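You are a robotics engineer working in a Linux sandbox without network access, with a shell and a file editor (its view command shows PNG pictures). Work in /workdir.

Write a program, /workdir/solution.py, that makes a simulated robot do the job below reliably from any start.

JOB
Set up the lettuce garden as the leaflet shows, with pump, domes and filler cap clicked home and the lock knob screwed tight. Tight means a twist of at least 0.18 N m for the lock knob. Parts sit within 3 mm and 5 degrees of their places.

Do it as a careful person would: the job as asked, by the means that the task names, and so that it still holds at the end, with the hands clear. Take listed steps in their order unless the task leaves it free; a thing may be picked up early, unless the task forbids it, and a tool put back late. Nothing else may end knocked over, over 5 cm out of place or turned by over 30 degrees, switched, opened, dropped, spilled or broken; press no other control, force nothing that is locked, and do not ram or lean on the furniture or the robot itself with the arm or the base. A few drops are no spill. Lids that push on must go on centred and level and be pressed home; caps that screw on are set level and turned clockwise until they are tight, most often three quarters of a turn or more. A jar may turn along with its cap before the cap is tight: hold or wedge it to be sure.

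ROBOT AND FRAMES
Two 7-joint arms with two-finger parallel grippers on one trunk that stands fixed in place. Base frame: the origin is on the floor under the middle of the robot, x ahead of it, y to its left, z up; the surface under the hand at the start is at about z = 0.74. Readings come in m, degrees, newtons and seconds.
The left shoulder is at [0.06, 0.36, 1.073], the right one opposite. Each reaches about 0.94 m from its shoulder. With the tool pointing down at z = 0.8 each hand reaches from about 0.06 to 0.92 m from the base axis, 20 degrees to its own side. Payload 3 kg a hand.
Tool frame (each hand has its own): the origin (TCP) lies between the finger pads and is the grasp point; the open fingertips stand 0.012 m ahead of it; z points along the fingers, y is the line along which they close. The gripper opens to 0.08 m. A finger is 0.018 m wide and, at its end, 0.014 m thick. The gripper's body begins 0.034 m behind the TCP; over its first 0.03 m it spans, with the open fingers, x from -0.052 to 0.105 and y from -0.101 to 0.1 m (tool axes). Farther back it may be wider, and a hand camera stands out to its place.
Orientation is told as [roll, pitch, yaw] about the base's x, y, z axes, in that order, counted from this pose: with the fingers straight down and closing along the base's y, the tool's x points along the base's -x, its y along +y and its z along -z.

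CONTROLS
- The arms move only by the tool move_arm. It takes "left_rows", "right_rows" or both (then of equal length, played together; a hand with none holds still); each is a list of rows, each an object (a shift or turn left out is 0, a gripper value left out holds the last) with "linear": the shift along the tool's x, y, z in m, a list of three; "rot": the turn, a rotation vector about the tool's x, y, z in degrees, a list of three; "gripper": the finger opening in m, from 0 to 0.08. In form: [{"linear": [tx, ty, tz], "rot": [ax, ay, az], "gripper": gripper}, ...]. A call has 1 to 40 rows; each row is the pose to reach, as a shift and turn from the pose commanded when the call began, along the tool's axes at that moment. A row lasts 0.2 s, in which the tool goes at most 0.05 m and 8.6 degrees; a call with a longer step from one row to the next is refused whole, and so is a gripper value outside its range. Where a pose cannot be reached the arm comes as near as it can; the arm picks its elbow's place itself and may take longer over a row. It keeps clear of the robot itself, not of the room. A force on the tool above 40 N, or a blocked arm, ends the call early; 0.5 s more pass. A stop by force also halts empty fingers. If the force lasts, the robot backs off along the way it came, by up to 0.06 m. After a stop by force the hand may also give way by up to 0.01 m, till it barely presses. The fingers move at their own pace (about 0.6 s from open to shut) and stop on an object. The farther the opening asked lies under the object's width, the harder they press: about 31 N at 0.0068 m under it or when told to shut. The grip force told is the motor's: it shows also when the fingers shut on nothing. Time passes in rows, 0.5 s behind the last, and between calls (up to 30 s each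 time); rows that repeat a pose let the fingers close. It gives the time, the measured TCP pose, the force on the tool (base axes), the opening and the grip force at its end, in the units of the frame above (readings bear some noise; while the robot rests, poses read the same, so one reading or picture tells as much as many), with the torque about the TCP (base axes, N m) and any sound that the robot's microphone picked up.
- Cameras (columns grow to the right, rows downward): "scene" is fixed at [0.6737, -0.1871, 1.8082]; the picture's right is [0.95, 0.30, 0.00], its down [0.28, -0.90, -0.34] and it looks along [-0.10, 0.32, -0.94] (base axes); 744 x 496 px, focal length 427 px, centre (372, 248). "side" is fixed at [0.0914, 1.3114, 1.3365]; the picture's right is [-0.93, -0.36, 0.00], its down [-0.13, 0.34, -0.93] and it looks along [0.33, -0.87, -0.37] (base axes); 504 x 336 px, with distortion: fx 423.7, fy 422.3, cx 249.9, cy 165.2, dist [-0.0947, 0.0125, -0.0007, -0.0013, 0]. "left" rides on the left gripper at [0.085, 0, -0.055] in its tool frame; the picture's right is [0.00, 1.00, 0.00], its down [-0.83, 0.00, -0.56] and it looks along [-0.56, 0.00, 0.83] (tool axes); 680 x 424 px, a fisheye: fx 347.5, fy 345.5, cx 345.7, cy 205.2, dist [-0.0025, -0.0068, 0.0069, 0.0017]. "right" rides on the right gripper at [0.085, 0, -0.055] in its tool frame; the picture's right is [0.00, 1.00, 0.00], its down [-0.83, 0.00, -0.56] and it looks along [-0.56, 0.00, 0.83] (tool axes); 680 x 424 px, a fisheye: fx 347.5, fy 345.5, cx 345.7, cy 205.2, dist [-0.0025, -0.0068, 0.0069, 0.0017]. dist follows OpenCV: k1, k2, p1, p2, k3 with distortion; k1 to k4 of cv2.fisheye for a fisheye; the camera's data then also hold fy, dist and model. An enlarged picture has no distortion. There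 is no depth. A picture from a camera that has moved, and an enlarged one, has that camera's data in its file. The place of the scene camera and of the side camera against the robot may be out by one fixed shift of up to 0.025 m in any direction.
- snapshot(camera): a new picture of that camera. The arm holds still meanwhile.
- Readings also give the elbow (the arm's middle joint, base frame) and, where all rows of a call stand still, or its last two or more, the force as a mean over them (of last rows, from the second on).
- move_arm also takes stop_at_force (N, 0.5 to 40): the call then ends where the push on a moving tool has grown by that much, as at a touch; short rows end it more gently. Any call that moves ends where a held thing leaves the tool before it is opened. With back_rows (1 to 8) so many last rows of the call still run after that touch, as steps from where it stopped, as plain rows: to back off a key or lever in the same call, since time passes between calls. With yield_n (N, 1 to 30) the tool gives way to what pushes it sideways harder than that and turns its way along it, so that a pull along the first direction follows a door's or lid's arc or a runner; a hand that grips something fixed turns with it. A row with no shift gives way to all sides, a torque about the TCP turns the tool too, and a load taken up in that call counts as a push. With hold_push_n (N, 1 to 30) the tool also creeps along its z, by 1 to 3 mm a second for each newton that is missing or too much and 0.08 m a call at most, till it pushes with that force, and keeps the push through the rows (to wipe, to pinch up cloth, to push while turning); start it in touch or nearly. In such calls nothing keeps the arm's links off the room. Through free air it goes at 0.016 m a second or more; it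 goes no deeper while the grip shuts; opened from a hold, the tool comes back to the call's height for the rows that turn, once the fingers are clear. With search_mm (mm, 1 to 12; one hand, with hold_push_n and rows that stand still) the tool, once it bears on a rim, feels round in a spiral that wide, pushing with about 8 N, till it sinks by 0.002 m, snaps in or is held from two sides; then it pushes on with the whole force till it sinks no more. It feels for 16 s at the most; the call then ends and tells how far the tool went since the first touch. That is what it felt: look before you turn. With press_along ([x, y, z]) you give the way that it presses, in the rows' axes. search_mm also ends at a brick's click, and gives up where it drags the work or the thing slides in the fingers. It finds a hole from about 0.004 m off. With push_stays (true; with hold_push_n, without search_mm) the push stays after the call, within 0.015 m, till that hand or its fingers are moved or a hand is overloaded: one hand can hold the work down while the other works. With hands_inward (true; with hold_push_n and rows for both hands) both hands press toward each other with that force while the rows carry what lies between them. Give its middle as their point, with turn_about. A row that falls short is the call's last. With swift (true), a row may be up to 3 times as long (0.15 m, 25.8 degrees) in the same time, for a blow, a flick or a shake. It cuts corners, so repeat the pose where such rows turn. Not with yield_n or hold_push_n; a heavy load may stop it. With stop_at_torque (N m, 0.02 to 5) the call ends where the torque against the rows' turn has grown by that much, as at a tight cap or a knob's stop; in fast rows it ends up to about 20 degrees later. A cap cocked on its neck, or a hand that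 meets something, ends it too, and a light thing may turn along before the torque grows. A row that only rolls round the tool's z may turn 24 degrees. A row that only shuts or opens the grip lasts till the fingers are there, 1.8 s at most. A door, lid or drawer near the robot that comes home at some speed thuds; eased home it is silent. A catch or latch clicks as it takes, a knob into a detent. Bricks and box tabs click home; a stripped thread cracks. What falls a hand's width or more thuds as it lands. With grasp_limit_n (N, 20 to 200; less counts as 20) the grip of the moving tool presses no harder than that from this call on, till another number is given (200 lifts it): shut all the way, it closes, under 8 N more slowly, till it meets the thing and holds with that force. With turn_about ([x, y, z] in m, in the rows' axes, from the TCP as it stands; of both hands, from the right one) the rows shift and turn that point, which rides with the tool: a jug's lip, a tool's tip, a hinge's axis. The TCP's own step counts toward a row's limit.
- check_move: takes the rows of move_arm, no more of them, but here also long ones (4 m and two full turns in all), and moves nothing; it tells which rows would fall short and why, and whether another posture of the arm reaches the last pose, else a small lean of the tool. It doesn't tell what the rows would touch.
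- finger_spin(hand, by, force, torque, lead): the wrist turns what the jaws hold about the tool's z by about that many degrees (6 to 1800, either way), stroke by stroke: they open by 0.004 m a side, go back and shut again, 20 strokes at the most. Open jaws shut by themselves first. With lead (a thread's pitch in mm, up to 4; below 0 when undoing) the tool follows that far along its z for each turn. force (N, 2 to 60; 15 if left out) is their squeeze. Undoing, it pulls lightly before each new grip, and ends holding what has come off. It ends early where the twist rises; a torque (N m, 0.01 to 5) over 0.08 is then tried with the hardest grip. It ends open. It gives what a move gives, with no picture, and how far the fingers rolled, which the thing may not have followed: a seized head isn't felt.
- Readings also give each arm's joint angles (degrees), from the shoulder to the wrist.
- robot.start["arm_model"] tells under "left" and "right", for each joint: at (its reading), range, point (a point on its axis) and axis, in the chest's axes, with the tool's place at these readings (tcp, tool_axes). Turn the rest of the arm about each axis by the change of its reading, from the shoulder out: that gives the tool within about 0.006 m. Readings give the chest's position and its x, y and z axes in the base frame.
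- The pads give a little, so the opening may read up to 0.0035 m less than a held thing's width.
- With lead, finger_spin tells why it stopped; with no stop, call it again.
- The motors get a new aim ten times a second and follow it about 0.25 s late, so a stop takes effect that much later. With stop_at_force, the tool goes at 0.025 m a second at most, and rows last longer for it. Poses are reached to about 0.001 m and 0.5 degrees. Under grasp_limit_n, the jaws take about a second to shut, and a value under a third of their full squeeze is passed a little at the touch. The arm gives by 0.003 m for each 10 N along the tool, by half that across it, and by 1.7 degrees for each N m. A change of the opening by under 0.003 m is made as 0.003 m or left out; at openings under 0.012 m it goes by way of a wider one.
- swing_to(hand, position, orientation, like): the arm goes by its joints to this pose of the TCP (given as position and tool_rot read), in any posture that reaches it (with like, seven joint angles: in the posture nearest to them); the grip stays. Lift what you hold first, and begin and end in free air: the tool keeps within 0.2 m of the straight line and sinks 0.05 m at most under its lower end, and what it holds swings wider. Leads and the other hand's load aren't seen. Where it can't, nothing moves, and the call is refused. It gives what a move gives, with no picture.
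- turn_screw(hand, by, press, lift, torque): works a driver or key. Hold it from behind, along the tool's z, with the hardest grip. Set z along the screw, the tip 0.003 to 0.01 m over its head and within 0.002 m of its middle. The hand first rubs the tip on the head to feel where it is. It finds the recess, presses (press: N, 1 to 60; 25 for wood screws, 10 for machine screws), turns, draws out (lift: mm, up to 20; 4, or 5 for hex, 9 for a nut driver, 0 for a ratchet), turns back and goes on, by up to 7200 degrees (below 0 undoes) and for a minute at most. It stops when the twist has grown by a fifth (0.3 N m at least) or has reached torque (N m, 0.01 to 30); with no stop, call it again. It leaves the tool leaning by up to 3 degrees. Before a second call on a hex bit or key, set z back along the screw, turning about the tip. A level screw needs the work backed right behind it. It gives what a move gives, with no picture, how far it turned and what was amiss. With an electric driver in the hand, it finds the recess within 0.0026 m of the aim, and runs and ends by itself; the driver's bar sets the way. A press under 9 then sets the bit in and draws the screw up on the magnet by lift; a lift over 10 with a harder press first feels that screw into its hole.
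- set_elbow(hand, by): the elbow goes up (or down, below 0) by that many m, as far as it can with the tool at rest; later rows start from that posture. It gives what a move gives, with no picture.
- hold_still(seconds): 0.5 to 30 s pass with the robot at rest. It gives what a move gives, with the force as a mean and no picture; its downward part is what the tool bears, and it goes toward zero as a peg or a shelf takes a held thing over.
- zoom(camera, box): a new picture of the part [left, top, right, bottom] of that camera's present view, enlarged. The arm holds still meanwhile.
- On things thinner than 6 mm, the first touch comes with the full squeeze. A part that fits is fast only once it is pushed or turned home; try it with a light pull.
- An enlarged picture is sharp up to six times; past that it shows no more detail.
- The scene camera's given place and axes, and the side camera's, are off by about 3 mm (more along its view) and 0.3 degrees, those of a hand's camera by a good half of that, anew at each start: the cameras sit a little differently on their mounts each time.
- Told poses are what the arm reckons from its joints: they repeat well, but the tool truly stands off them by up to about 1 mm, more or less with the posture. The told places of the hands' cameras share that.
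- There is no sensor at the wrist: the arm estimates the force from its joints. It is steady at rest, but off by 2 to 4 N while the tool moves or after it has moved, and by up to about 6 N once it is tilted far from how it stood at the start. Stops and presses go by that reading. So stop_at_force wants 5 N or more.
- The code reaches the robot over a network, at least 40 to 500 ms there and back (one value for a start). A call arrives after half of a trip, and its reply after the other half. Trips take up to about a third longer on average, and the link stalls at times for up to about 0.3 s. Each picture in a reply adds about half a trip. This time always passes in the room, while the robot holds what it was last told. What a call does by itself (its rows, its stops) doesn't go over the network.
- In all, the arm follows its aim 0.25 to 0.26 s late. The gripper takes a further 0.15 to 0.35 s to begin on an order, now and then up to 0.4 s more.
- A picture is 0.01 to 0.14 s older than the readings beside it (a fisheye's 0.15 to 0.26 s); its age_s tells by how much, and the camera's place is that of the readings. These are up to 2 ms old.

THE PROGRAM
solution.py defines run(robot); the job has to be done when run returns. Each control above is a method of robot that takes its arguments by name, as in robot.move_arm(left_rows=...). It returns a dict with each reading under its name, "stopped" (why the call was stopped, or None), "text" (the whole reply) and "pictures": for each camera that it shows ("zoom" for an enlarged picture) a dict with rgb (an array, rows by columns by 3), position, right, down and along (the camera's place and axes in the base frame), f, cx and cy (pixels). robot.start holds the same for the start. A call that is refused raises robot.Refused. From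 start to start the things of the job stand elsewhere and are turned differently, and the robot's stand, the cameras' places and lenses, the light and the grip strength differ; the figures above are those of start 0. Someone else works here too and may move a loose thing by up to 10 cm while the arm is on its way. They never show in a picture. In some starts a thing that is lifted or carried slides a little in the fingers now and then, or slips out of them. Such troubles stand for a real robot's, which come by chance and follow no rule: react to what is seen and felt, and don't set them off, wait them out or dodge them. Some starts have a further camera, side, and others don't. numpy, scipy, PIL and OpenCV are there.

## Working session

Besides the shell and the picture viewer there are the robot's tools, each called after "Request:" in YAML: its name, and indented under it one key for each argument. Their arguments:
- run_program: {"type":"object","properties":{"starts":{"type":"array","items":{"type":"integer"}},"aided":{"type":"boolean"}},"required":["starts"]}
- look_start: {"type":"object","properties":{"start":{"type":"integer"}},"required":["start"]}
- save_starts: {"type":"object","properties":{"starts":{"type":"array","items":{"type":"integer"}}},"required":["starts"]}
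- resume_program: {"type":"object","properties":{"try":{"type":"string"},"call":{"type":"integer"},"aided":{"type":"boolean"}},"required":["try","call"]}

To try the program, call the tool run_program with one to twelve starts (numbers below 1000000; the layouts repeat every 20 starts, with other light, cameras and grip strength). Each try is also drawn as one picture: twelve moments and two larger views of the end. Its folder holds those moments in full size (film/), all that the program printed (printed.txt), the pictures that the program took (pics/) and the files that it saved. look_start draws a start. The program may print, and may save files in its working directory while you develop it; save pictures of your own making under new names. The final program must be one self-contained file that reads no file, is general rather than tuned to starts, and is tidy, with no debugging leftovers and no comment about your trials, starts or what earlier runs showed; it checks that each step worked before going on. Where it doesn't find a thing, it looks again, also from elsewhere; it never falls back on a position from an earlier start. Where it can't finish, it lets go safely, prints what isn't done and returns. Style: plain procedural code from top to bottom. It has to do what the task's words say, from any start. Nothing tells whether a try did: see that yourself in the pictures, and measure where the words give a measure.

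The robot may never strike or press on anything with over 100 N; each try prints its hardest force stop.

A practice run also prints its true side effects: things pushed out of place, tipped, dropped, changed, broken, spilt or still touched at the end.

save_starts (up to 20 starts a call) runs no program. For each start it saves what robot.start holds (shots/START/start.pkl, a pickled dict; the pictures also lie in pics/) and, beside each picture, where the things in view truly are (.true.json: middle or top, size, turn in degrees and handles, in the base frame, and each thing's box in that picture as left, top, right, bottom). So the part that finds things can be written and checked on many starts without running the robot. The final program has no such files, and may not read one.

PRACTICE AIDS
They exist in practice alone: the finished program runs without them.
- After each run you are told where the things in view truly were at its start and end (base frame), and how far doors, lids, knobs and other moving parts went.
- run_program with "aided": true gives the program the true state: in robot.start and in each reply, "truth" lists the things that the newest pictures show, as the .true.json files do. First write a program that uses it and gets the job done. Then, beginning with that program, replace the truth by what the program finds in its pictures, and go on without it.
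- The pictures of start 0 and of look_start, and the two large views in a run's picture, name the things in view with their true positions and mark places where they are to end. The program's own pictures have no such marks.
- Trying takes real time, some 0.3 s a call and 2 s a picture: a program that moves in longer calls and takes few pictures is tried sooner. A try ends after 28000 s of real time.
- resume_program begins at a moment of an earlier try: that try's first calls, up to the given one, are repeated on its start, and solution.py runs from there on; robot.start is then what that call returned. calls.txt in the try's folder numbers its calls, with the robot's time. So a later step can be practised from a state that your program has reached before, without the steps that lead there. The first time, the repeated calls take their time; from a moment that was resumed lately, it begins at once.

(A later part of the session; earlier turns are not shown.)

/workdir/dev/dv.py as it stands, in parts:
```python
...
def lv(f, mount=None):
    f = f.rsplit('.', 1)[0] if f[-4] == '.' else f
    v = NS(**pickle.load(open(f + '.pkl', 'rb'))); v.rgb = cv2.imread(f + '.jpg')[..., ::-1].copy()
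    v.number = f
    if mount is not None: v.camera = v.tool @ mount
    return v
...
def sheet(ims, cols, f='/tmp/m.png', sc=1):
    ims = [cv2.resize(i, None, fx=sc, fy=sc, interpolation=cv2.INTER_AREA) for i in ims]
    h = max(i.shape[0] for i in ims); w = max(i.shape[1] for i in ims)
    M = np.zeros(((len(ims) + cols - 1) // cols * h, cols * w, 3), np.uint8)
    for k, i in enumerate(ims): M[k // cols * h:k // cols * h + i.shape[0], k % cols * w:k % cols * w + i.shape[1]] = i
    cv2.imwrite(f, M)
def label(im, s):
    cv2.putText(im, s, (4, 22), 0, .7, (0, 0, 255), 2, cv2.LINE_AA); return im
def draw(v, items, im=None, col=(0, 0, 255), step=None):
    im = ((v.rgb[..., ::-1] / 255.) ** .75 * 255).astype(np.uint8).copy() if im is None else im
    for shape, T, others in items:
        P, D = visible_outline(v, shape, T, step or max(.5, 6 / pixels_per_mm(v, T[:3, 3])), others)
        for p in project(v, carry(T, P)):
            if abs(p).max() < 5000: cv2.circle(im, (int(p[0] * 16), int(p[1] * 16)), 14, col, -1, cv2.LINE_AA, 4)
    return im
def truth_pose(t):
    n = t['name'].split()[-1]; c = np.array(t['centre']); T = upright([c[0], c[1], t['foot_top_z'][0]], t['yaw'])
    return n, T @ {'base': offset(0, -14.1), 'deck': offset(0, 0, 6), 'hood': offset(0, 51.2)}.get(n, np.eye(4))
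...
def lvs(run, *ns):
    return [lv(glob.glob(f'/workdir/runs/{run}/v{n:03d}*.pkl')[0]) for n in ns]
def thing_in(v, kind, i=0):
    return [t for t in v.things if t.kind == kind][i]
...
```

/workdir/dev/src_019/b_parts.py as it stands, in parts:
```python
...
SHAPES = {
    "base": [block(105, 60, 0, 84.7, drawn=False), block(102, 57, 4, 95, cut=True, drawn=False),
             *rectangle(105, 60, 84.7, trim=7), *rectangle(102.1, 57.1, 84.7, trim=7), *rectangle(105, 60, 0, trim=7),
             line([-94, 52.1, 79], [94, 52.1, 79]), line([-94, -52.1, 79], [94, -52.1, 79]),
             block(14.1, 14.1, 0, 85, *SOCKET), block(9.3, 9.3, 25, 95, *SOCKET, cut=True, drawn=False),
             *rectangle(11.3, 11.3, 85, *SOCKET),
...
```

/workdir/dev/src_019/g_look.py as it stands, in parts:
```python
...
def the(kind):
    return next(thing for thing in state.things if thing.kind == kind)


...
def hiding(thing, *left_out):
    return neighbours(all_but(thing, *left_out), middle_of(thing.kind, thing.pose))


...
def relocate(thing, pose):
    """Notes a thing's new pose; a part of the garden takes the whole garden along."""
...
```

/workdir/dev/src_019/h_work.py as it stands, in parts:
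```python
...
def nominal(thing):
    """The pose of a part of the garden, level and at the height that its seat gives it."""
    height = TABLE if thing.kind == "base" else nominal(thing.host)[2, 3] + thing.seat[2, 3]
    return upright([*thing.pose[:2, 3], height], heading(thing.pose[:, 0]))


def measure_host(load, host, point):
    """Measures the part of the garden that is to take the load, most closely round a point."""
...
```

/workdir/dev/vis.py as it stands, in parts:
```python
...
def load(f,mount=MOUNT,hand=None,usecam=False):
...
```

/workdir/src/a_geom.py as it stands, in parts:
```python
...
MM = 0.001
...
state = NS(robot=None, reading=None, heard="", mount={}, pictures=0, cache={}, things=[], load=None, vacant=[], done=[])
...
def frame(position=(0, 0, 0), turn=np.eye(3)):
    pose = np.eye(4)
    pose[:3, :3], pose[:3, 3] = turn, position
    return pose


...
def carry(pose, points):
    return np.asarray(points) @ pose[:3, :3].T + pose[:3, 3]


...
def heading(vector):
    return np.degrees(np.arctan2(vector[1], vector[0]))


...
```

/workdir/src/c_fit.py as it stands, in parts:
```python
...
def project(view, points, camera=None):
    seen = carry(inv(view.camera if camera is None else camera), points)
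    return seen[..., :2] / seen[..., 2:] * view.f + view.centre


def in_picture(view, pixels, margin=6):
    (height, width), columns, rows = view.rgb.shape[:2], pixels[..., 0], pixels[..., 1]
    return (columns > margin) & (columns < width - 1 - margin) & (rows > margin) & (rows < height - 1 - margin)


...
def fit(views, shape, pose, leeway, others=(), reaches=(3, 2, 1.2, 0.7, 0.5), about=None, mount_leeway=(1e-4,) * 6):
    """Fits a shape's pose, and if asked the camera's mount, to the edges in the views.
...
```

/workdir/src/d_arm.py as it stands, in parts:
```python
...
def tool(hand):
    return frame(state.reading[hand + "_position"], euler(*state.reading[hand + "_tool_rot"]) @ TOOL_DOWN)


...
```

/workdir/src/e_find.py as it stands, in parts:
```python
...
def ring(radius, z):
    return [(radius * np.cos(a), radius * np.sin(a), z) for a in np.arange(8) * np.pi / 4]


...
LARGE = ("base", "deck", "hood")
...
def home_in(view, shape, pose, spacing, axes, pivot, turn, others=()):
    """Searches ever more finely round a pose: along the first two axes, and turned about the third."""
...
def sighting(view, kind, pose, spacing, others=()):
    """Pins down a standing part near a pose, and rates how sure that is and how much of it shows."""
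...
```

View /tmp/m.png

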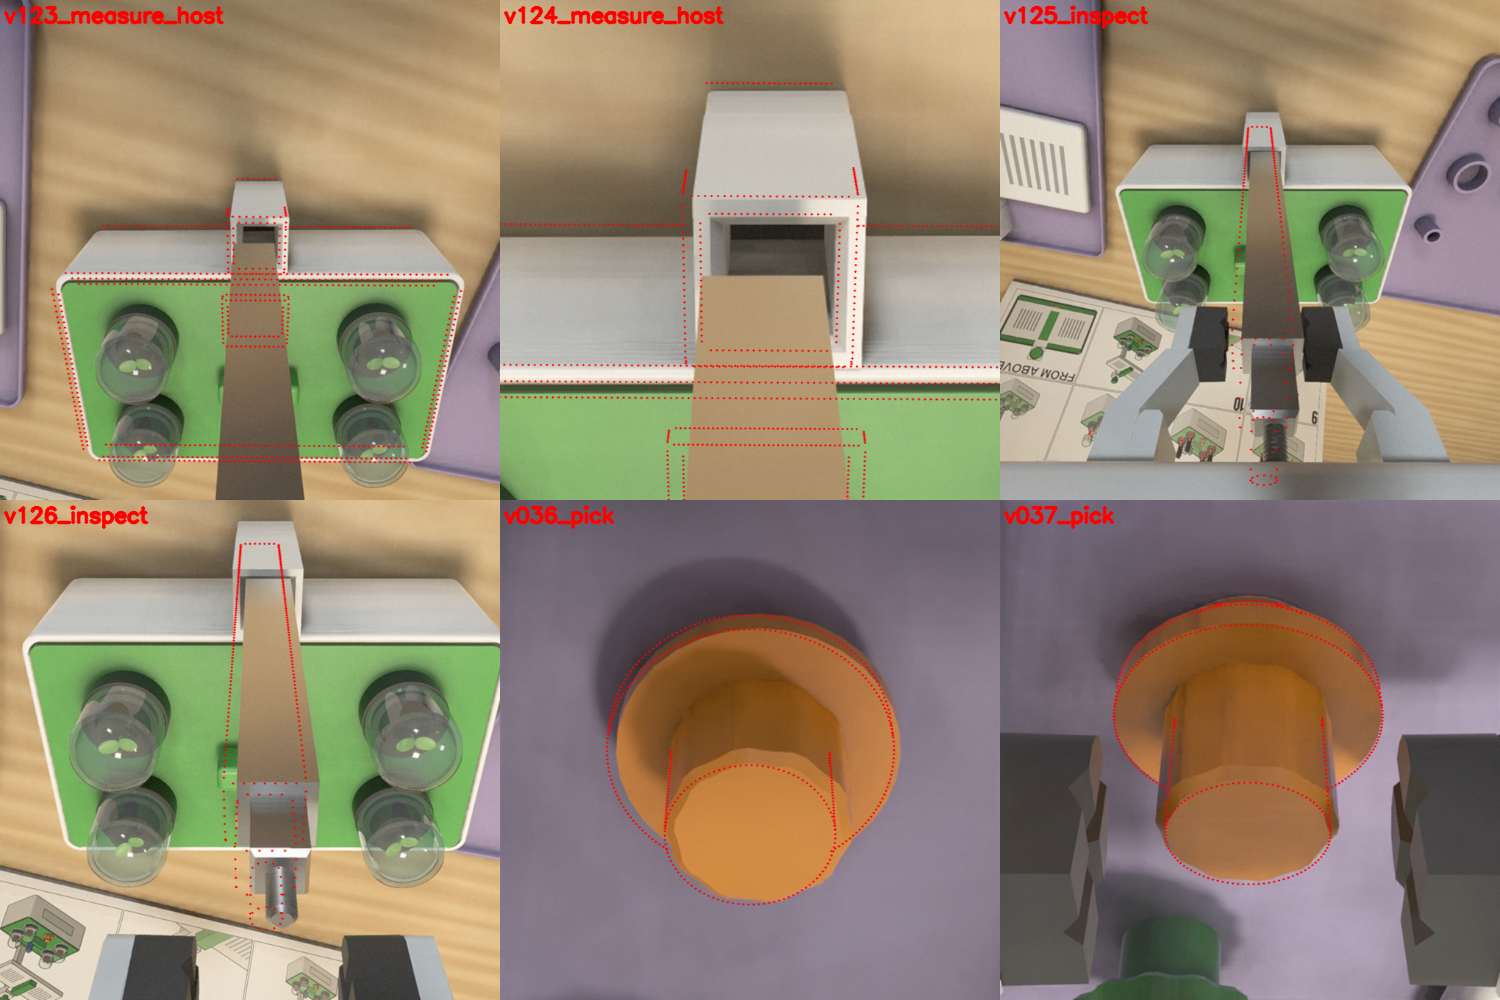

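```bash
cd /workdir; cat > dev/t_host.py <<'E'
exec(open('/workdir/dev/dv.py').read())
import re
want=sys.argv[1]
for run in sys.argv[2:]:
    fs=sorted(glob.glob(run+'/*measure_host.pkl')); V=[lv(f) for f in fs]
    groups={}
    for v in V:
        if v.load.thing.kind==want: groups.setdefault(round(v.tool[0,3]*1e4)*1e5+round(v.tool[1,3]*1e4),[]).append(v)
    for views in groups.values():
        v=views[0]; state.things=v.things; load=v.load
        load.thing=[t for t in v.things if t.kind==want and np.allclose(t.pose,load.thing.pose)][0]
        kind={'post':'base','pump':'base','deck':'base','knob':'hood','hood':'post'}.get(want,'deck'); host=the(kind); point=v.aim
        others=hiding(host,load.thing)+[(SHAPES[want],v.tool@load.hold)]
        pose,tilt=(host.pose,1.5) if kind=='hood' else (nominal(host),.3 if kind=='post' else .03)
        lee=[2,2,.15,tilt,tilt,1]
        def F(s): return fit(views,SHAPES[kind],s,lee,others,about=frame(point))
        def show(f): return '%.2f %s %.1f'%(f.quality,((f.pose@inv(pose)@frame(point))[:3,3]-point).round(4)*1000,heading((f.pose@inv(pose))[:,0]))
        a=F(pose); b=F(home_in(views[0],SHAPES[kind],pose,2*MM,np.eye(3),point,kind in LARGE,others))
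        c=F(home_in(views[-1],SHAPES[kind],pose,1*MM,np.eye(3),point,0,others))
        m=max((F(frame([x*MM,y*MM,0])@pose) for x in (-3,0,3) for y in (-3,0,3)),key=lambda f:f.quality)
        print(run[-8:],v.name[:4],'|',show(a),'|',show(b),'|',show(c),'| best',show(m))
E
export OMP_NUM_THREADS=1; python dev/t_host.py post runs/020* runs/018_start60; python dev/t_host.py pump runs/020* runs/018*;  python dev/t_host.py deck runs/020* runs/018*
```

```text
_start61 v122 | 0.65 [-1.8  0.  -0.3] 0.4 | 0.76 [-1.8  0.  -0.2] 0.2 | 0.75 [-1.8  0.  -0.2] 0.2 | best 0.65 [-1.8  0.  -0.3] 0.4
_start62 v119 | 0.66 [-0.6 -0.9 -0.2] -0.8 | 0.66 [-0.6 -0.9 -0.2] -0.8 | 0.66 [-0.6 -0.9 -0.2] -0.8 | best 0.66 [-0.6 -0.9 -0.2] -0.8
_start63 v119 | 0.62 [-0.8 -0.3 -0.2] -0.3 | 0.71 [-1.2 -0.2 -0.2] -0.2 | 0.71 [-1.2 -0.2 -0.2] -0.2 | best 0.71 [-1.2 -0.2 -0.2] -0.2
_start64 v127 | 0.94 [ 0.1  0.2 -0.5] -0.3 | 0.94 [ 0.1  0.2 -0.5] -0.3 | 0.94 [ 0.1  0.2 -0.5] -0.3 | best 0.94 [ 0.1  0.2 -0.5] -0.3
_start66 v123 | 0.65 [ 0.7 -0.9 -0.3] 0.5 | 0.69 [ 0.  -1.4 -0.4] 0.4 | 0.69 [ 0.  -1.4 -0.4] 0.4 | best 0.67 [-2.3 -2.8 -0.3] 0.5
_start78 v123 | 0.49 [ 1.  -1.  -0.5] 0.5 | 0.42 [ 3.   2.3 -0.3] 0.5 | 0.42 [ 3.   2.3 -0.3] 0.5 | best 0.68 [ 0.4  1.7 -0.6] 0.5
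_start60 v134 | 0.51 [-0.  -0.2  0.4] 0.5 | 0.68 [-3.4 -0.6  0.1] 0.7 | 0.67 [-3.4 -0.6  0.1] 0.7 | best 0.69 [-3.4 -0.6  0.1] 0.7
_start61 v021 | 0.66 [-0.2 -0.7  0.3] 0.1 | 0.66 [-0.2 -0.7  0.3] 0.1 | 0.66 [-0.2 -0.7  0.3] 0.1 | best 0.66 [-0.2 -0.7  0.3] 0.1
_start62 v021 | 0.28 [ 0.9 -0.2 -0.8] 0.4 | 0.69 [2.3 2.  0.2] 0.2 | 0.69 [2.3 2.  0.2] 0.2 | best 0.69 [2.3 2.  0.2] 0.2
_start63 v021 | 0.55 [ 1.3 -0.7 -0. ] -0.1 | 0.43 [ 3.  -1.   0.1] -0.1 | 0.55 [ 1.3 -0.7 -0. ] -0.1 | best 0.55 [ 1.3 -0.7 -0. ] -0.1
_start64 v021 | 0.41 [-1.  -1.  -0.1] 0.2 | 0.60 [ 2.   1.4 -0.1] 0.2 | 0.60 [ 2.   1.4 -0.1] 0.2 | best 0.47 [ 1.7 -3.2 -0.3] 0.3
_start66 v021 | 0.35 [ 0.4 -0.2 -0.5] 0.1 | 0.53 [-1.   2.1 -0.4] 0.0 | 0.53 [-1.   2.1 -0.4] 0.0 | best 0.53 [-1.   2.1 -0.4] 0.0
_start78 v021 | 0.57 [0.3 1.5 1.1] -0.3 | 0.57 [0.3 1.5 1.1] -0.3 | 0.57 [0.3 1.5 1.1] -0.3 | best 0.57 [0.3 1.5 1.1] -0.3
_start60 v021 | 0.34 [-0.2  0.  -0.5] -0.4 | 0.45 [-3.5 -0.7  0.6] -0.6 | 0.64 [-3.4 -2.4  0.6] -0.6 | best 0.64 [-3.4 -2.4  0.6] -0.6
_start60 v026 | 0.84 [-0.5 -1.6  0.9] -0.5 | 0.76 [-0.8  1.3  0.9] -0.5 | 0.77 [-0.8  1.3  0.9] -0.5 | best 0.84 [-0.5 -1.6  0.9] -0.5
_start60 v027 | 0.61 [-0.3 -1.4  0.8] -0.3 | 0.61 [-0.3 -1.4  0.8] -0.3 | 0.61 [-0.3 -1.4  0.8] -0.3 | best 0.61 [-0.3 -1.4  0.8] -0.3
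_start66 v021 | 0.41 [ 0.6 -0.1 -0. ] 0.4 | 0.62 [-0.9  2.4  0. ] 0.4 | 0.62 [-0.9  2.4  0. ] 0.4 | best 0.62 [-0.9  2.4  0. ] 0.4
_start61 v026 | 0.69 [0.  0.1 0. ] -0.5 | 0.73 [ 0.1  1.  -0. ] 0.0 | 0.73 [ 0.1  1.  -0. ] 0.0 | best 0.71 [-0.6 -4.1 -0. ] -0.1
_start61 v028 | 0.81 [ 0.2 -1.6 -0.1] 0.1 | 0.75 [ 3.  -1.9 -0.1] 0.1 | 0.75 [ 3.  -1.9 -0.1] 0.1 | best 0.81 [ 0.2 -1.6 -0.1] 0.1
_start62 v026 | 0.54 [-0.3  0.2  0. ] -0.1 | 0.65 [-0.2  0.4  0.1] -0.6 | 0.71 [-0.2  1.5  0.1] -0.0 | best 0.64 [-0.5 -3.6  0. ] 0.2
_start62 v028 | 0.77 [ 0.3 -0.5 -0. ] 0.6 | 0.62 [-2.5 -3.1  0.1] 0.7 | 0.70 [-2.5 -0.3  0. ] 0.6 | best 0.77 [ 0.3 -0.5 -0. ] 0.6
_start63 v026 | 0.76 [ 0.1 -0.1 -0.1] 0.2 | 0.76 [ 0.1 -0.1 -0.1] 0.2 | 0.76 [ 0.1 -0.1 -0.1] 0.2 | best 0.76 [ 0.1 -0.1 -0.1] 0.2
_start63 v028 | 0.80 [-0.1 -0.4  0. ] -0.1 | 0.58 [ 5.9 -4.3  0.1] -0.1 | 0.80 [-2.  0.  0.] -0.1 | best 0.80 [ 2.8 -0.9  0. ] -0.1
_start64 v026 | 0.76 [0.4 0.1 0. ] -0.2 | 0.76 [0.4 0.1 0. ] -0.2 | 0.73 [ 0.8  0.3 -0. ] 0.4 | best 0.78 [ 1.7  0.1 -0. ] -0.1
_start64 v028 | 0.75 [-0.3  0.  -0.2] 0.1 | 0.75 [-0.3  0.  -0.2] 0.1 | 0.75 [-0.3  0.  -0.2] 0.1 | best 0.75 [-0.3  0.  -0.2] 0.1
_start66 v026 | 0.69 [ 0.1  0.4 -0. ] -0.5 | 0.59 [ 3.1 -4.9 -0. ] -0.0 | 0.70 [-0.2  1.  -0.3] 0.0 | best 0.71 [-0.2  1.  -0.3] 0.0
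_start66 v028 | 0.62 [-0.2 -0.4 -0.4] 0.6 | 0.56 [ 2.1  1.1 -0.3] 0.6 | 0.41 [ 0.3 -2.7 -0.1] 0.0 | best 0.62 [-0.2 -0.4 -0.4] 0.6
_start78 v026 | 0.75 [0.3 0.3 0.4] 0.2 | 0.75 [0.3 0.3 0.4] 0.2 | 0.71 [1.7 0.6 0.4] -0.2 | best 0.75 [0.3 0.3 0.4] 0.2
_start78 v028 | 0.75 [-0.4 -0.4  0.2] -0.1 | 0.74 [-0.4 -0.4  0.2] -0.1 | 0.67 [-1.   2.3  0.2] -0.1 | best 0.75 [-0.4 -0.4  0.2] -0.1
_start60 v033 | 0.74 [ 0.5 -0.7  0.4] 0.2 | 0.73 [ 0.5 -0.7  0.4] 0.2 | 0.73 [ 0.5 -0.7  0.4] 0.2 | best 0.88 [ 2.1 -0.5  0.4] 0.3
_start66 v032 | 0.78 [-0.6  0.4 -0.3] -0.4 | 0.72 [ 2.1 -4.3 -0.3] 0.2 | 0.78 [-0.6  0.4 -0.3] -0.4 | best 0.78 [-0.6  0.4 -0.3] -0.4
```

```bash
cd /workdir; cat > /tmp/a.py <<'E'
exec(open('/workdir/dev/dv.py').read())
ims=[]
for run,n in (('020_start62',26),('020_start64',21),('020_start78',26),('020_start63',22),('020_start66',124),('020_start61',28)):
    v=lvs(run,n)[0]; b=thing_in(v,'base')
    im=draw(v,[])
    ims.append(label(cv2.resize(im,(640,640)),run[-2:]+v.name[:4]))
sheet(ims,3)
E
OMP_NUM_THREADS=1 python /tmp/a.py
```

```text
(no output)
```

View /tmp/m.png

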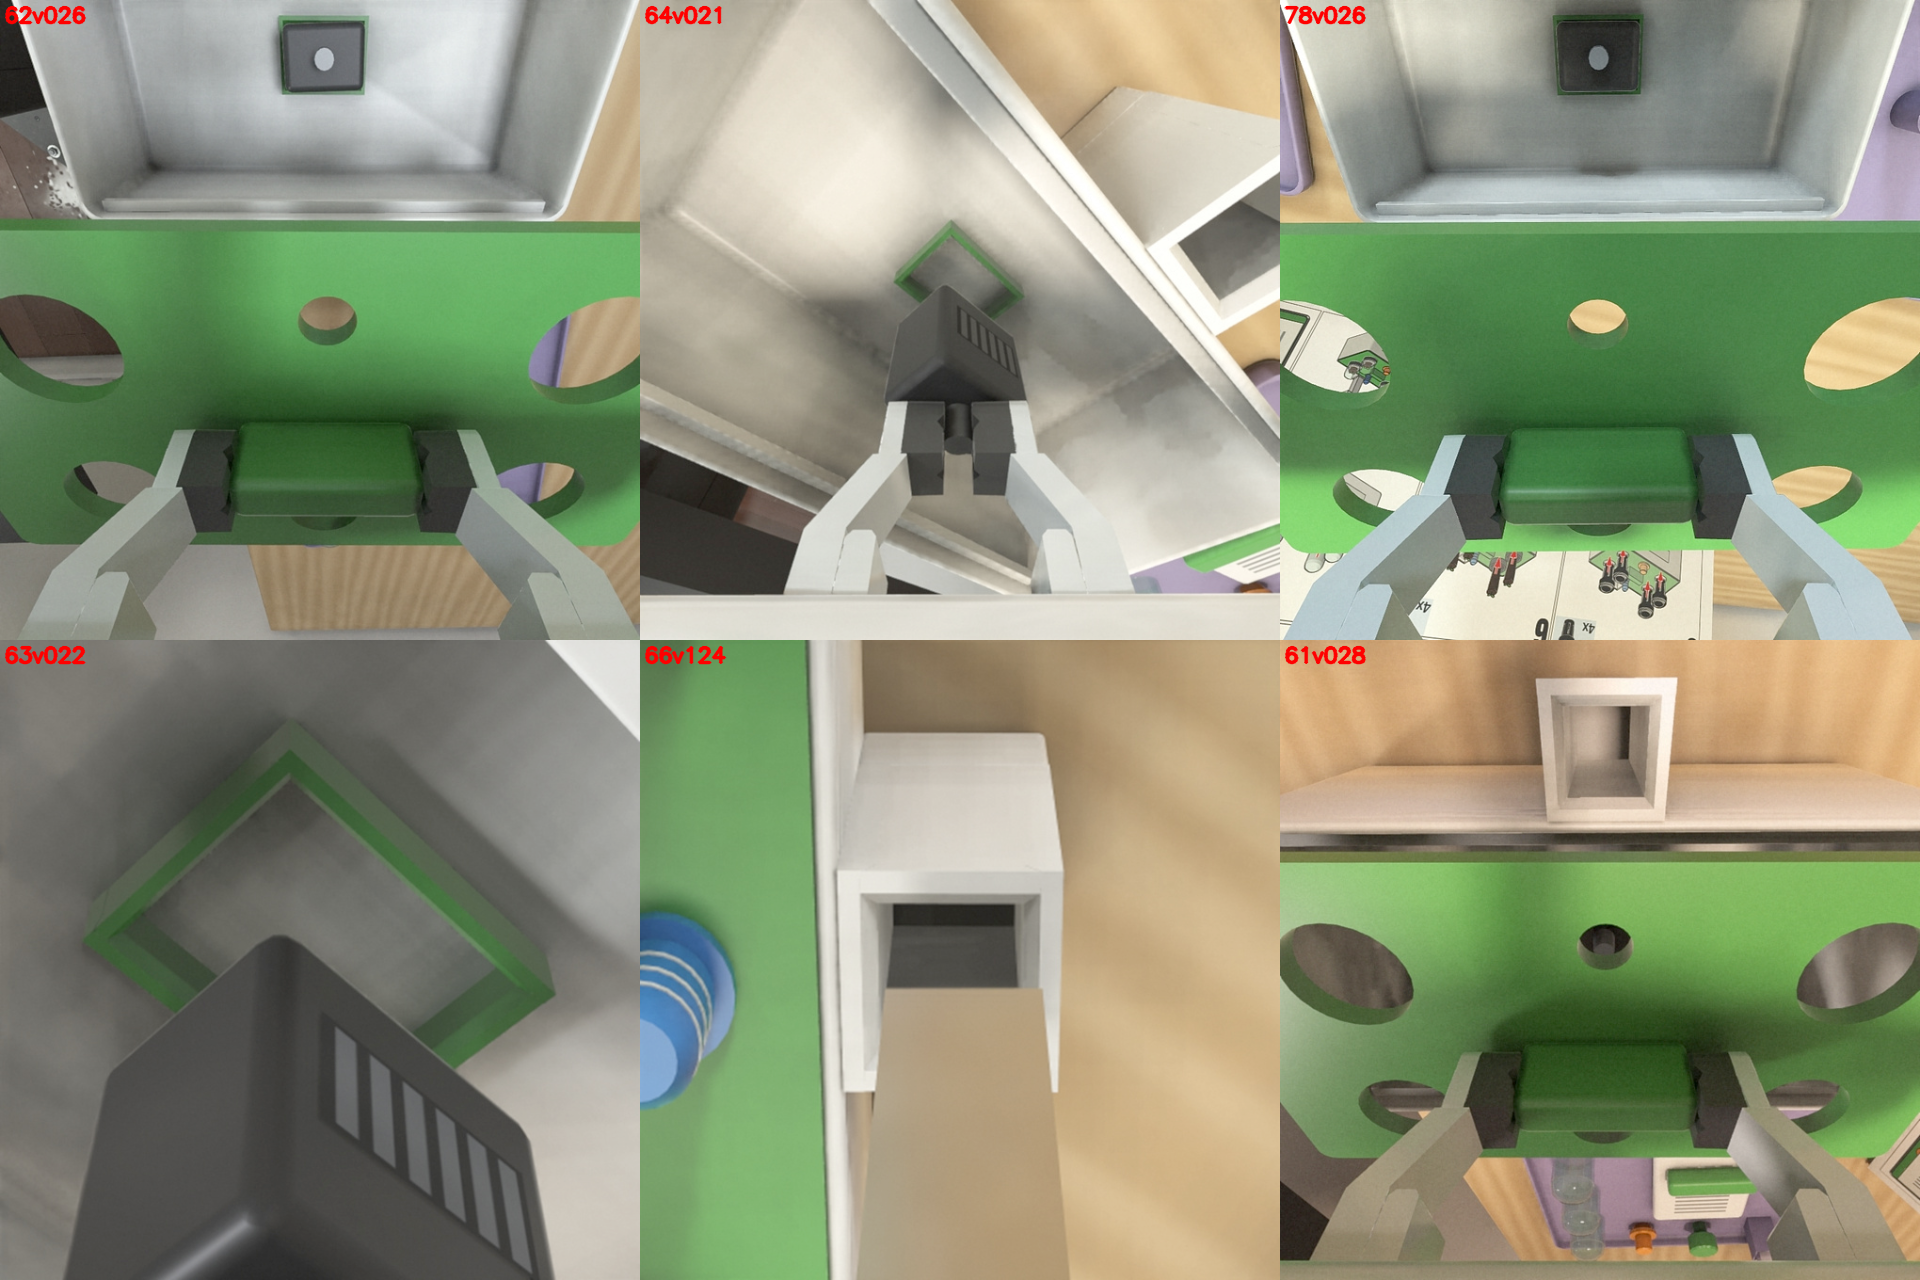

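```bash
cd /workdir; cat > /tmp/a.py <<'E'
exec(open('/workdir/dev/dv.py').read())
for run in ['020_start61','020_start62','020_start63','020_start64','020_start66','020_start78','018_start60']:
    v20=lvs(run,20)[0]; base=thing_in(v20,'base'); state.things=v20.things
    T=[truth_pose(t)[1] for t in v20.truth if 'base' in t['name']][0]
    for name,V in (('survey',[v for v in lvs(run,*range(1,7))]),('seek',lvs(run,23,24) if run[2]=='8' else [])):
        for v in V: v.camera=v.tool@v20.mounts['left']
        V=[v for v in V if in_picture(v,project(v,carry(base.pose,np.array(ring(70,85))*MM)),5).all()]
        if not V: continue
        R=[fit(V,SHAPES['base'],frame([x*MM,y*MM,0])@nominal(base),[2,2,.3,.01,.01,1],hiding(base),reaches=(1.5,1,.7,.5)) for x in (-3,0,3) for y in (-3,0,3)]
        R.sort(key=lambda f:-f.quality)
        print(run,name,len(V),'prior',((base.pose-T)[:2,3]/MM).round(1),' '.join('%.2f%s'%(f.quality,((f.pose-T)[:2,3]/MM).round(1)) for f in R[:5]))
    views=[v for v in map(lv,sorted(glob.glob(f'runs/{run}/*measure_host.pkl'))) if v.load.thing.kind=='post']
    v=views[0]; state.things=v.things; deck=the('deck'); base=the('base'); post=the('post')
    others=hiding(deck,post)+[(SHAPES['post'],v.tool@v.load.hold)]
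    p0=base.pose.copy(); pt=v.aim
    sh=lambda p:((p@inv(p0)@frame(pt))[:2,3]-pt[:2]).round(4)*1000
    s=sighting(v,'deck',nominal(deck),1.5*MM,others); relocate(deck,s.pose)
    f=fit(views,SHAPES['base'],nominal(base),[1,1,.15,.03,.03,.5],hiding(base,post)+[others[-1]],reaches=(1.2,.7,.5),about=frame(pt))
    print('    post: deck %.2f'%s.quality,sh(base.pose),'base %.2f'%f.quality,sh(f.pose))
E
OMP_NUM_THREADS=1 python /tmp/a.py
```

```text
020_start61 survey 2 prior [0.3 0.9] 0.81[-0.5 -0.2] 0.75[ 2.2 -0.6] 0.71[ 1.9 -0.5] 0.68[-3.4  0.1] 0.56[-0.2  2.8]
    post: deck 0.72 [-1.1 -0.7] base 0.51 [-1.8 -0.3]
    post: deck 0.74 [-1.2  0.2] base 0.32 [-0.6 -0.5]
020_start63 survey 1 prior [-1.1  1.3] 0.78[-0.8  0. ] 0.78[-0.8  0.1] 0.76[ 1.8 -0.5] 0.76[ 1.7 -0.5] 0.66[-4.2  0.7]
    post: deck 0.77 [-0.7 -1.6] base 0.25 [-0.9 -0.7]
020_start64 survey 1 prior [-2.  -1.5] 0.65[ 0.3 -1.2] 0.56[-0.8 -0.4] 0.55[-0.4 -3.3] 0.54[0.4 2.5] 0.53[ 0.5 -3.4]
    post: deck 0.95 [ 1.  -0.3] base 0.56 [0.5 0.2]
020_start66 survey 2 prior [ 1.6 -1.1] 0.70[-0.   0.8] 0.53[ 1.1 -1.4] 0.50[-2.6 -0.9] 0.47[2.3 2.3] 0.43[3.6 0.1]
    post: deck 0.78 [-0.8 -0.6] base 0.58 [ 0.1 -1.4]
020_start78 survey 3 prior [-0.3 -2.4] 0.79[ 0.3 -0.8] 0.78[ 0.3 -0.9] 0.60[ 1.1 -4.5] 0.54[-2.5 -1.5] 0.50[ 3.1 -0.3]
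    post: deck 0.87 [0.2 1.7] base 0.74 [0.3 1.7]
018_start60 survey 3 prior [3.7 2.6] 0.58[ 1.  -0.2] 0.53[0.7 3.2] 0.48[0.4 6.2] 0.39[3.9 0.3] 0.35[4.  3.4]
018_start60 seek 2 prior [3.7 2.6] 0.63[-1.1 -2.4] 0.48[0.5 1. ] 0.46[ 2.1 -2.1] 0.41[2.5 1.8] 0.40[ 5.8 -1.8]
    post: deck 0.85 [-1.5  0.5] base 0.47 [-1.  -0.3]
```

```bash
cd /workdir; ls; ls src dev runs | head -150; wc -l src/*.py
```

```text
__pycache__
dev
pics
runs
shots
solution.py
src
start0
dev:
cal1.py
cal2.py
cal3.pkl
cal3.py
cal4.py
cal5.py
dv.py
ed.py
g_work_old.py
hook.py
lib0.py
m_aided.py
m_run.py
m_survey.py
m_torque.py
mk.sh
mont.py
rep.py
src_013
src_019
t_all.sh
t_host.py
t_hunt.py
t_plan.py
t_stock.py
t_stock2.py
trace.py
vis.py

runs:
002_start3
003_start4
004_start0
005_start0
006_start0
007_start2
008_start13
008_start22
008_start4
008_start7
009_start4
010_start4
011_start0
011_start1
011_start13
011_start14
011_start15
011_start19
011_start6
011_start9
012_start4
012_start5
012_start7
013_start21
013_start23
013_start26
013_start28
013_start29
013_start30
013_start32
013_start35
014_start30
015_start40
015_start42
015_start43
015_start47
015_start52
015_start54
015_start56
015_start57
015_start58
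015_start59
016_start58
017_start58
018_start60
018_start66
019_start61
019_start62
019_start63
019_start64
019_start65
019_start66
019_start67
019_start78
020_start61
020_start62
020_start63
020_start64
020_start66
020_start78

src:
a_geom.py
b_parts.py
c_fit.py
d_arm.py
e_find.py
f_plan.py
g_look.py
h_work.py
   86 src/a_geom.py
  152 src/b_parts.py
  158 src/c_fit.py
  163 src/d_arm.py
  214 src/e_find.py
   94 src/f_plan.py
  139 src/g_look.py
  343 src/h_work.py
 1349 total
```

```bash
cd /workdir; cat src/a_geom.py src/b_parts.py
```

```text
"""Sets up the lettuce garden, step by step as the leaflet shows.

Every part is found by fitting a wire model of it to the pictures of the hand cameras. It is then
gripped, measured again in the fingers, brought over its place, felt into it and checked.
Poses are 4 x 4 matrices in metres; the parts' own shapes are in millimetres.
"""
from itertools import islice
from types import SimpleNamespace as NS

import cv2
import numpy as np
from numpy.linalg import inv, norm
from scipy.ndimage import maximum_filter, median_filter
from scipy.spatial.transform import Rotation

MM = 0.001
UP = np.array([0.0, 0.0, 1.0])
TABLE = 0.740
TRAY = TABLE + 4 * MM
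TOOL_DOWN = np.diag([-1.0, 1.0, -1.0])
HANDS = ("left", "right")

state = NS(robot=None, reading=None, heard="", mount={}, pictures=0, cache={}, things=[], load=None, vacant=[], done=[])


class Trouble(Exception):
    """A step went wrong in a way that calls for a fresh look."""


# ---------------------------------------------------------------- poses

def frame(position=(0, 0, 0), turn=np.eye(3)):
    pose = np.eye(4)
    pose[:3, :3], pose[:3, 3] = turn, position
    return pose


def spin(vector):
    return Rotation.from_rotvec(vector, degrees=True).as_matrix()


def euler(roll, pitch, yaw):
    return Rotation.from_euler("xyz", [roll, pitch, yaw], degrees=True).as_matrix()


def upright(position, yaw=0.0):
    return frame(position, spin([0, 0, yaw]))


def offset(x=0.0, y=0.0, z=0.0, yaw=0.0):
    return upright(np.array([x, y, z]) * MM, yaw)


def raised(pose, height):
    return frame(pose[:3, 3] + UP * height, pose[:3, :3])


def nudged(pose, change):
    """The pose shifted by change[:3] mm and turned about its origin by change[3:] degrees."""
    return frame(pose[:3, 3] + np.asarray(change[:3]) * MM, spin(change[3:]) @ pose[:3, :3])


def carry(pose, points):
    return np.asarray(points) @ pose[:3, :3].T + pose[:3, 3]


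def unit(vectors):
    return vectors / np.maximum(norm(vectors, axis=-1, keepdims=True), 1e-12)


def heading(vector):
    return np.degrees(np.arctan2(vector[1], vector[0]))


def wrapped(angle):
    return (angle + 180) % 360 - 180


def angle_between(a, b):
    return np.degrees(np.arccos(np.clip(unit(a) @ unit(b), -1, 1)))


def apart(a, b):
    """The level distance between two poses."""
    return norm(a[:2, 3] - b[:2, 3])


# ---------------------------------------------------------------- shapes

def box(low, high, fillet=0.0, trim=1.0, cut=False, drawn=True):
    return NS(form="box", low=np.array(low, float), high=np.array(high, float), fillet=fillet, trim=trim,
              cut=cut, drawn=drawn)


def block(half_x, half_y, bottom, top, x=0.0, y=0.0, **options):
    return box([x - half_x, y - half_y, bottom], [x + half_x, y + half_y, top], **options)


def lathe(profile, rings, x=0.0, y=0.0, cut=False):
    """A round body from (radius, height) pairs; rings are the pairs that show as an edge."""
    return NS(form="lathe", profile=np.array(profile, float), rings=rings, at=np.array([x, y, 0.0]), cut=cut,
              drawn=True)


def bore(radius, bottom, top, x=0.0, y=0.0, rings=(1, 2)):
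    return lathe([(radius, bottom - 2), (radius, bottom), (radius, top), (radius, top + 2)], rings, x, y, cut=True)


def line(start, end, printed=False):
    return NS(form="line", start=np.array(start, float), end=np.array(end, float), printed=printed)


def rectangle(half_x, half_y, z, x=0.0, y=0.0, trim=1.0):
    return ([line([x - half_x + trim, y + s * half_y, z], [x + half_x - trim, y + s * half_y, z]) for s in (-1, 1)]
            + [line([x + s * half_x, y - half_y + trim, z], [x + s * half_x, y + half_y - trim, z]) for s in (-1, 1)])


BASKET_HOLES = [(-62, -27), (-62, 27), (62, -27), (62, 27)]
CAP_HOLE, GAUGE_HOLE, SOCKET = (0, -36), (0, 36), (0, 74.1)
SLATS = [first + side * 8.125 * k for first, side in ((30.3, 1), (-33.3, -1)) for k in range(7)]
DOME_TOP = [(18.15 * np.cos(a), 23.8 + 11.9 * np.sin(a)) for a in np.radians(np.arange(0, 90, 14.8))]

SHAPES = {
    "base": [block(105, 60, 0, 84.7, drawn=False), block(102, 57, 4, 95, cut=True, drawn=False),
             *rectangle(105, 60, 84.7, trim=7), *rectangle(102.1, 57.1, 84.7, trim=7), *rectangle(105, 60, 0, trim=7),
             line([-94, 52.1, 79], [94, 52.1, 79]), line([-94, -52.1, 79], [94, -52.1, 79]),
             block(14.1, 14.1, 0, 85, *SOCKET), block(9.3, 9.3, 25, 95, *SOCKET, cut=True, drawn=False),
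             *rectangle(11.3, 11.3, 85, *SOCKET),
             block(21.6, 16.6, 4.2, 13.7), block(18.6, 13.6, 4, 20, cut=True, drawn=False), *rectangle(18.6, 13.6, 4.4)],
    "deck": [block(101.5, 56.5, -6, 0, trim=6), *[bore(15.4, -6, 0, *hole) for hole in BASKET_HOLES],
             bore(6.12, -6, 0, *GAUGE_HOLE), bore(10.8, -6, 0, *CAP_HOLE), block(21.7, 6, -3, 20, fillet=2.5)],
    "pump": [block(18, 13, 0, 38, fillet=2.9), lathe([(4, 38), (4, 48)], [1])],
    "cap": [lathe([(8.6, 0), (10.3, 2), (10.3, 7), (14.5, 7.01), (14.5, 10), (8, 10.01), (8, 24)], [4, 6])],
    "gauge": [lathe([(5.8, 0), (5.8, 55), (9.5, 55.01), (9.5, 58.3), (7, 58.31), (7, 80.3), (5, 83.3)], [3])],
    "basket": [lathe([(11.9, 0), (15, 40), (19, 40.01), (19, 52), (15, 52.01), (15, 55)], [3, 5]),
               bore(12.1, 20, 55, rings=[2])],
    "plug": [lathe([(7.3, 0), (8.6, 3), (11.4, 60)], [2])],
    "dome": [lathe([(18.15, 0), *DOME_TOP], [1])],
    "post": [block(9, 9, 2, 200), block(6, 6, 200, 218.5), lathe([(3, 218.5), (3, 230.5)], [1])],
    "hood": [block(100, 45, 0, 11.5, 0, -74.2, fillet=4.5, trim=4), block(11, 37.5, 4, 26.8, 0, -71.3, fillet=4),
             block(16.2, 16.2, 0, 19), block(6.1, 6.1, -2, 25, cut=True, drawn=False), *rectangle(6.1, 6.1, 19),
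             block(16, 9, 2, 10, 0, -25, drawn=False),
             *[line([x, -98, 11.5], [x, -50, 11.5], printed=True) for slat in SLATS for x in (slat - 1.8, slat + 1.8)],
             *[line([x - 1, y, 11.5], [x + 1, y, 11.5], printed=True) for x in SLATS for y in (-99.2, -49.2)]],
    "knob": [lathe([(7.2, 0), (7.2, 13.2), (14.55, 13.21), (14.55, 25), (13.5, 26)], [3])],
}


def depth_in(shape, points):
    """How deep points lie inside a shape; below zero outside it."""
    x, y, z = np.moveaxis(points, -1, 0).astype(np.float32, order="C")
    depth = np.full_like(x, -1000)
    for piece in shape:
        if piece.form == "box":
            over = [np.maximum(low - along, along - high) + piece.fillet
                    for along, low, high in zip((x, y, z), piece.low.tolist(), piece.high.tolist())]
            outside = np.sqrt(sum(np.maximum(each, 0) ** 2 for each in over))
            inside = piece.fillet - outside - np.minimum(np.maximum(np.maximum(over[0], over[1]), over[2]), 0)
        elif piece.form == "lathe":
            radii, heights = piece.profile.T
            inside = np.interp(z, heights, radii) - np.sqrt((x - piece.at[0]) ** 2 + (y - piece.at[1]) ** 2)
            inside = np.minimum(inside, np.minimum(z - heights[0], heights[-1] - z))
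        else:
            continue
        depth = np.minimum(depth, -inside) if piece.cut else np.maximum(depth, inside)
    return depth


def stretch(start, end, step, trim=0.0):
    length = norm(end - start)
    count = max(1, int((length - 2 * trim) / step))
    shares = (trim + (length - 2 * trim) * (np.arange(count) + 0.5) / count) / length
    return start + shares[:, None] * (end - start), np.tile((end - start) / length, (count, 1))


def box_outline(piece, eye, step):
    corners = (piece.low + piece.fillet, piece.high - piece.fillet)
    for axis in range(3):
        across = [(axis + 1) % 3, (axis + 2) % 3]
        for sides in ((0, 0), (0, 1), (1, 0), (1, 1)):
            start, end = corners[0].copy(), corners[1].copy()
            start[across] = end[across] = [corners[side][k] for side, k in zip(sides, across)]
            if norm(end - start) < 2 * piece.trim + 2:
                continue
            points, ways = stretch(start, end, step, piece.trim)
            if not piece.fillet:
                yield points, ways
                continue
            for sign in (1, -1):
                outward = sign * unit(np.cross(ways, eye - points))
                grazed = (outward[:, across] * (np.array(sides) - 0.5) >= 0).all(1)
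                yield (points + outward * piece.fillet)[grazed], ways[grazed]


def lathe_outline(piece, eye, step):
    eye = eye - piece.at
    spans = np.diff(np.vstack([piece.profile[0] * [0, 1], piece.profile, piece.profile[-1] * [0, 1]]), axis=0)
    for index, (radius, z) in enumerate(piece.profile):
        angles = np.linspace(0, 2 * np.pi, max(12, int(6.28 * radius / step)), endpoint=False)
        cos, sin = np.cos(angles), np.sin(angles)
        below, above = ((eye[0] * cos + eye[1] * sin - radius) * rise > (eye[2] - z) * run
                        for run, rise in spans[index:index + 2])
        shown = ((below != above) & (not piece.cut)) | (index in piece.rings)
        yield (piece.at + np.c_[radius * cos, radius * sin, z + 0 * cos])[shown], np.c_[-sin, cos, 0 * cos][shown]
    for start, end in zip(piece.profile[:-1], piece.profile[1:]):
        if piece.cut or end[1] - start[1] < 0.1:
            continue
        points, ways = stretch(start, end, step)
        cos = (points[:, 0] - (points[:, 1] - eye[2]) * ways[:, 0] / ways[:, 1]) / max(norm(eye[:2]), 1e-6)
        points, ways, cos = points[abs(cos) < 1], ways[abs(cos) < 1], cos[abs(cos) < 1]
        for sign in (1, -1):
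            angles = np.arctan2(eye[1], eye[0]) + sign * np.arccos(cos)
            outward = np.c_[np.cos(angles), np.sin(angles)]
            yield piece.at + np.c_[points[:, :1] * outward, points[:, 1]], np.c_[ways[:, :1] * outward, ways[:, 1]]


def outline(shape, eye, step):
    """Points on the edges and silhouettes of a shape as seen from eye, with their directions."""
    runs = []
    for piece in shape:
        if piece.form == "line":
            runs.append(stretch(piece.start, piece.end, step))
        elif piece.drawn:
            runs += (box_outline if piece.form == "box" else lathe_outline)(piece, eye, step)
    return np.vstack([points for points, _ in runs]), np.vstack([ways for _, ways in runs])


def fingers(width):
    half = width / MM / 2
    return [piece for side in (-1, 1) for piece in (block(9.5, 7, -7, 12, 0, side * (half + 7)),
                                                    block(11, 9, -34, -7, 0, side * (half + 17)))]


HAND_BODY = [block(24, 102, -150, -34), box([0, -20, -100], [106, 20, -36]), box([-52, -18, -100], [0, 18, -38]),
             block(46, 46, -280, -100)]
EYES = [np.array([x, y, 1]) * 1000.0 for x in (-1, 1) for y in (-1, 1)]
HULLS = {kind: np.unique(np.vstack([outline(shape, eye, 6)[0] for eye in EYES]).round(), axis=0) * MM
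         for kind, shape in SHAPES.items()}
```

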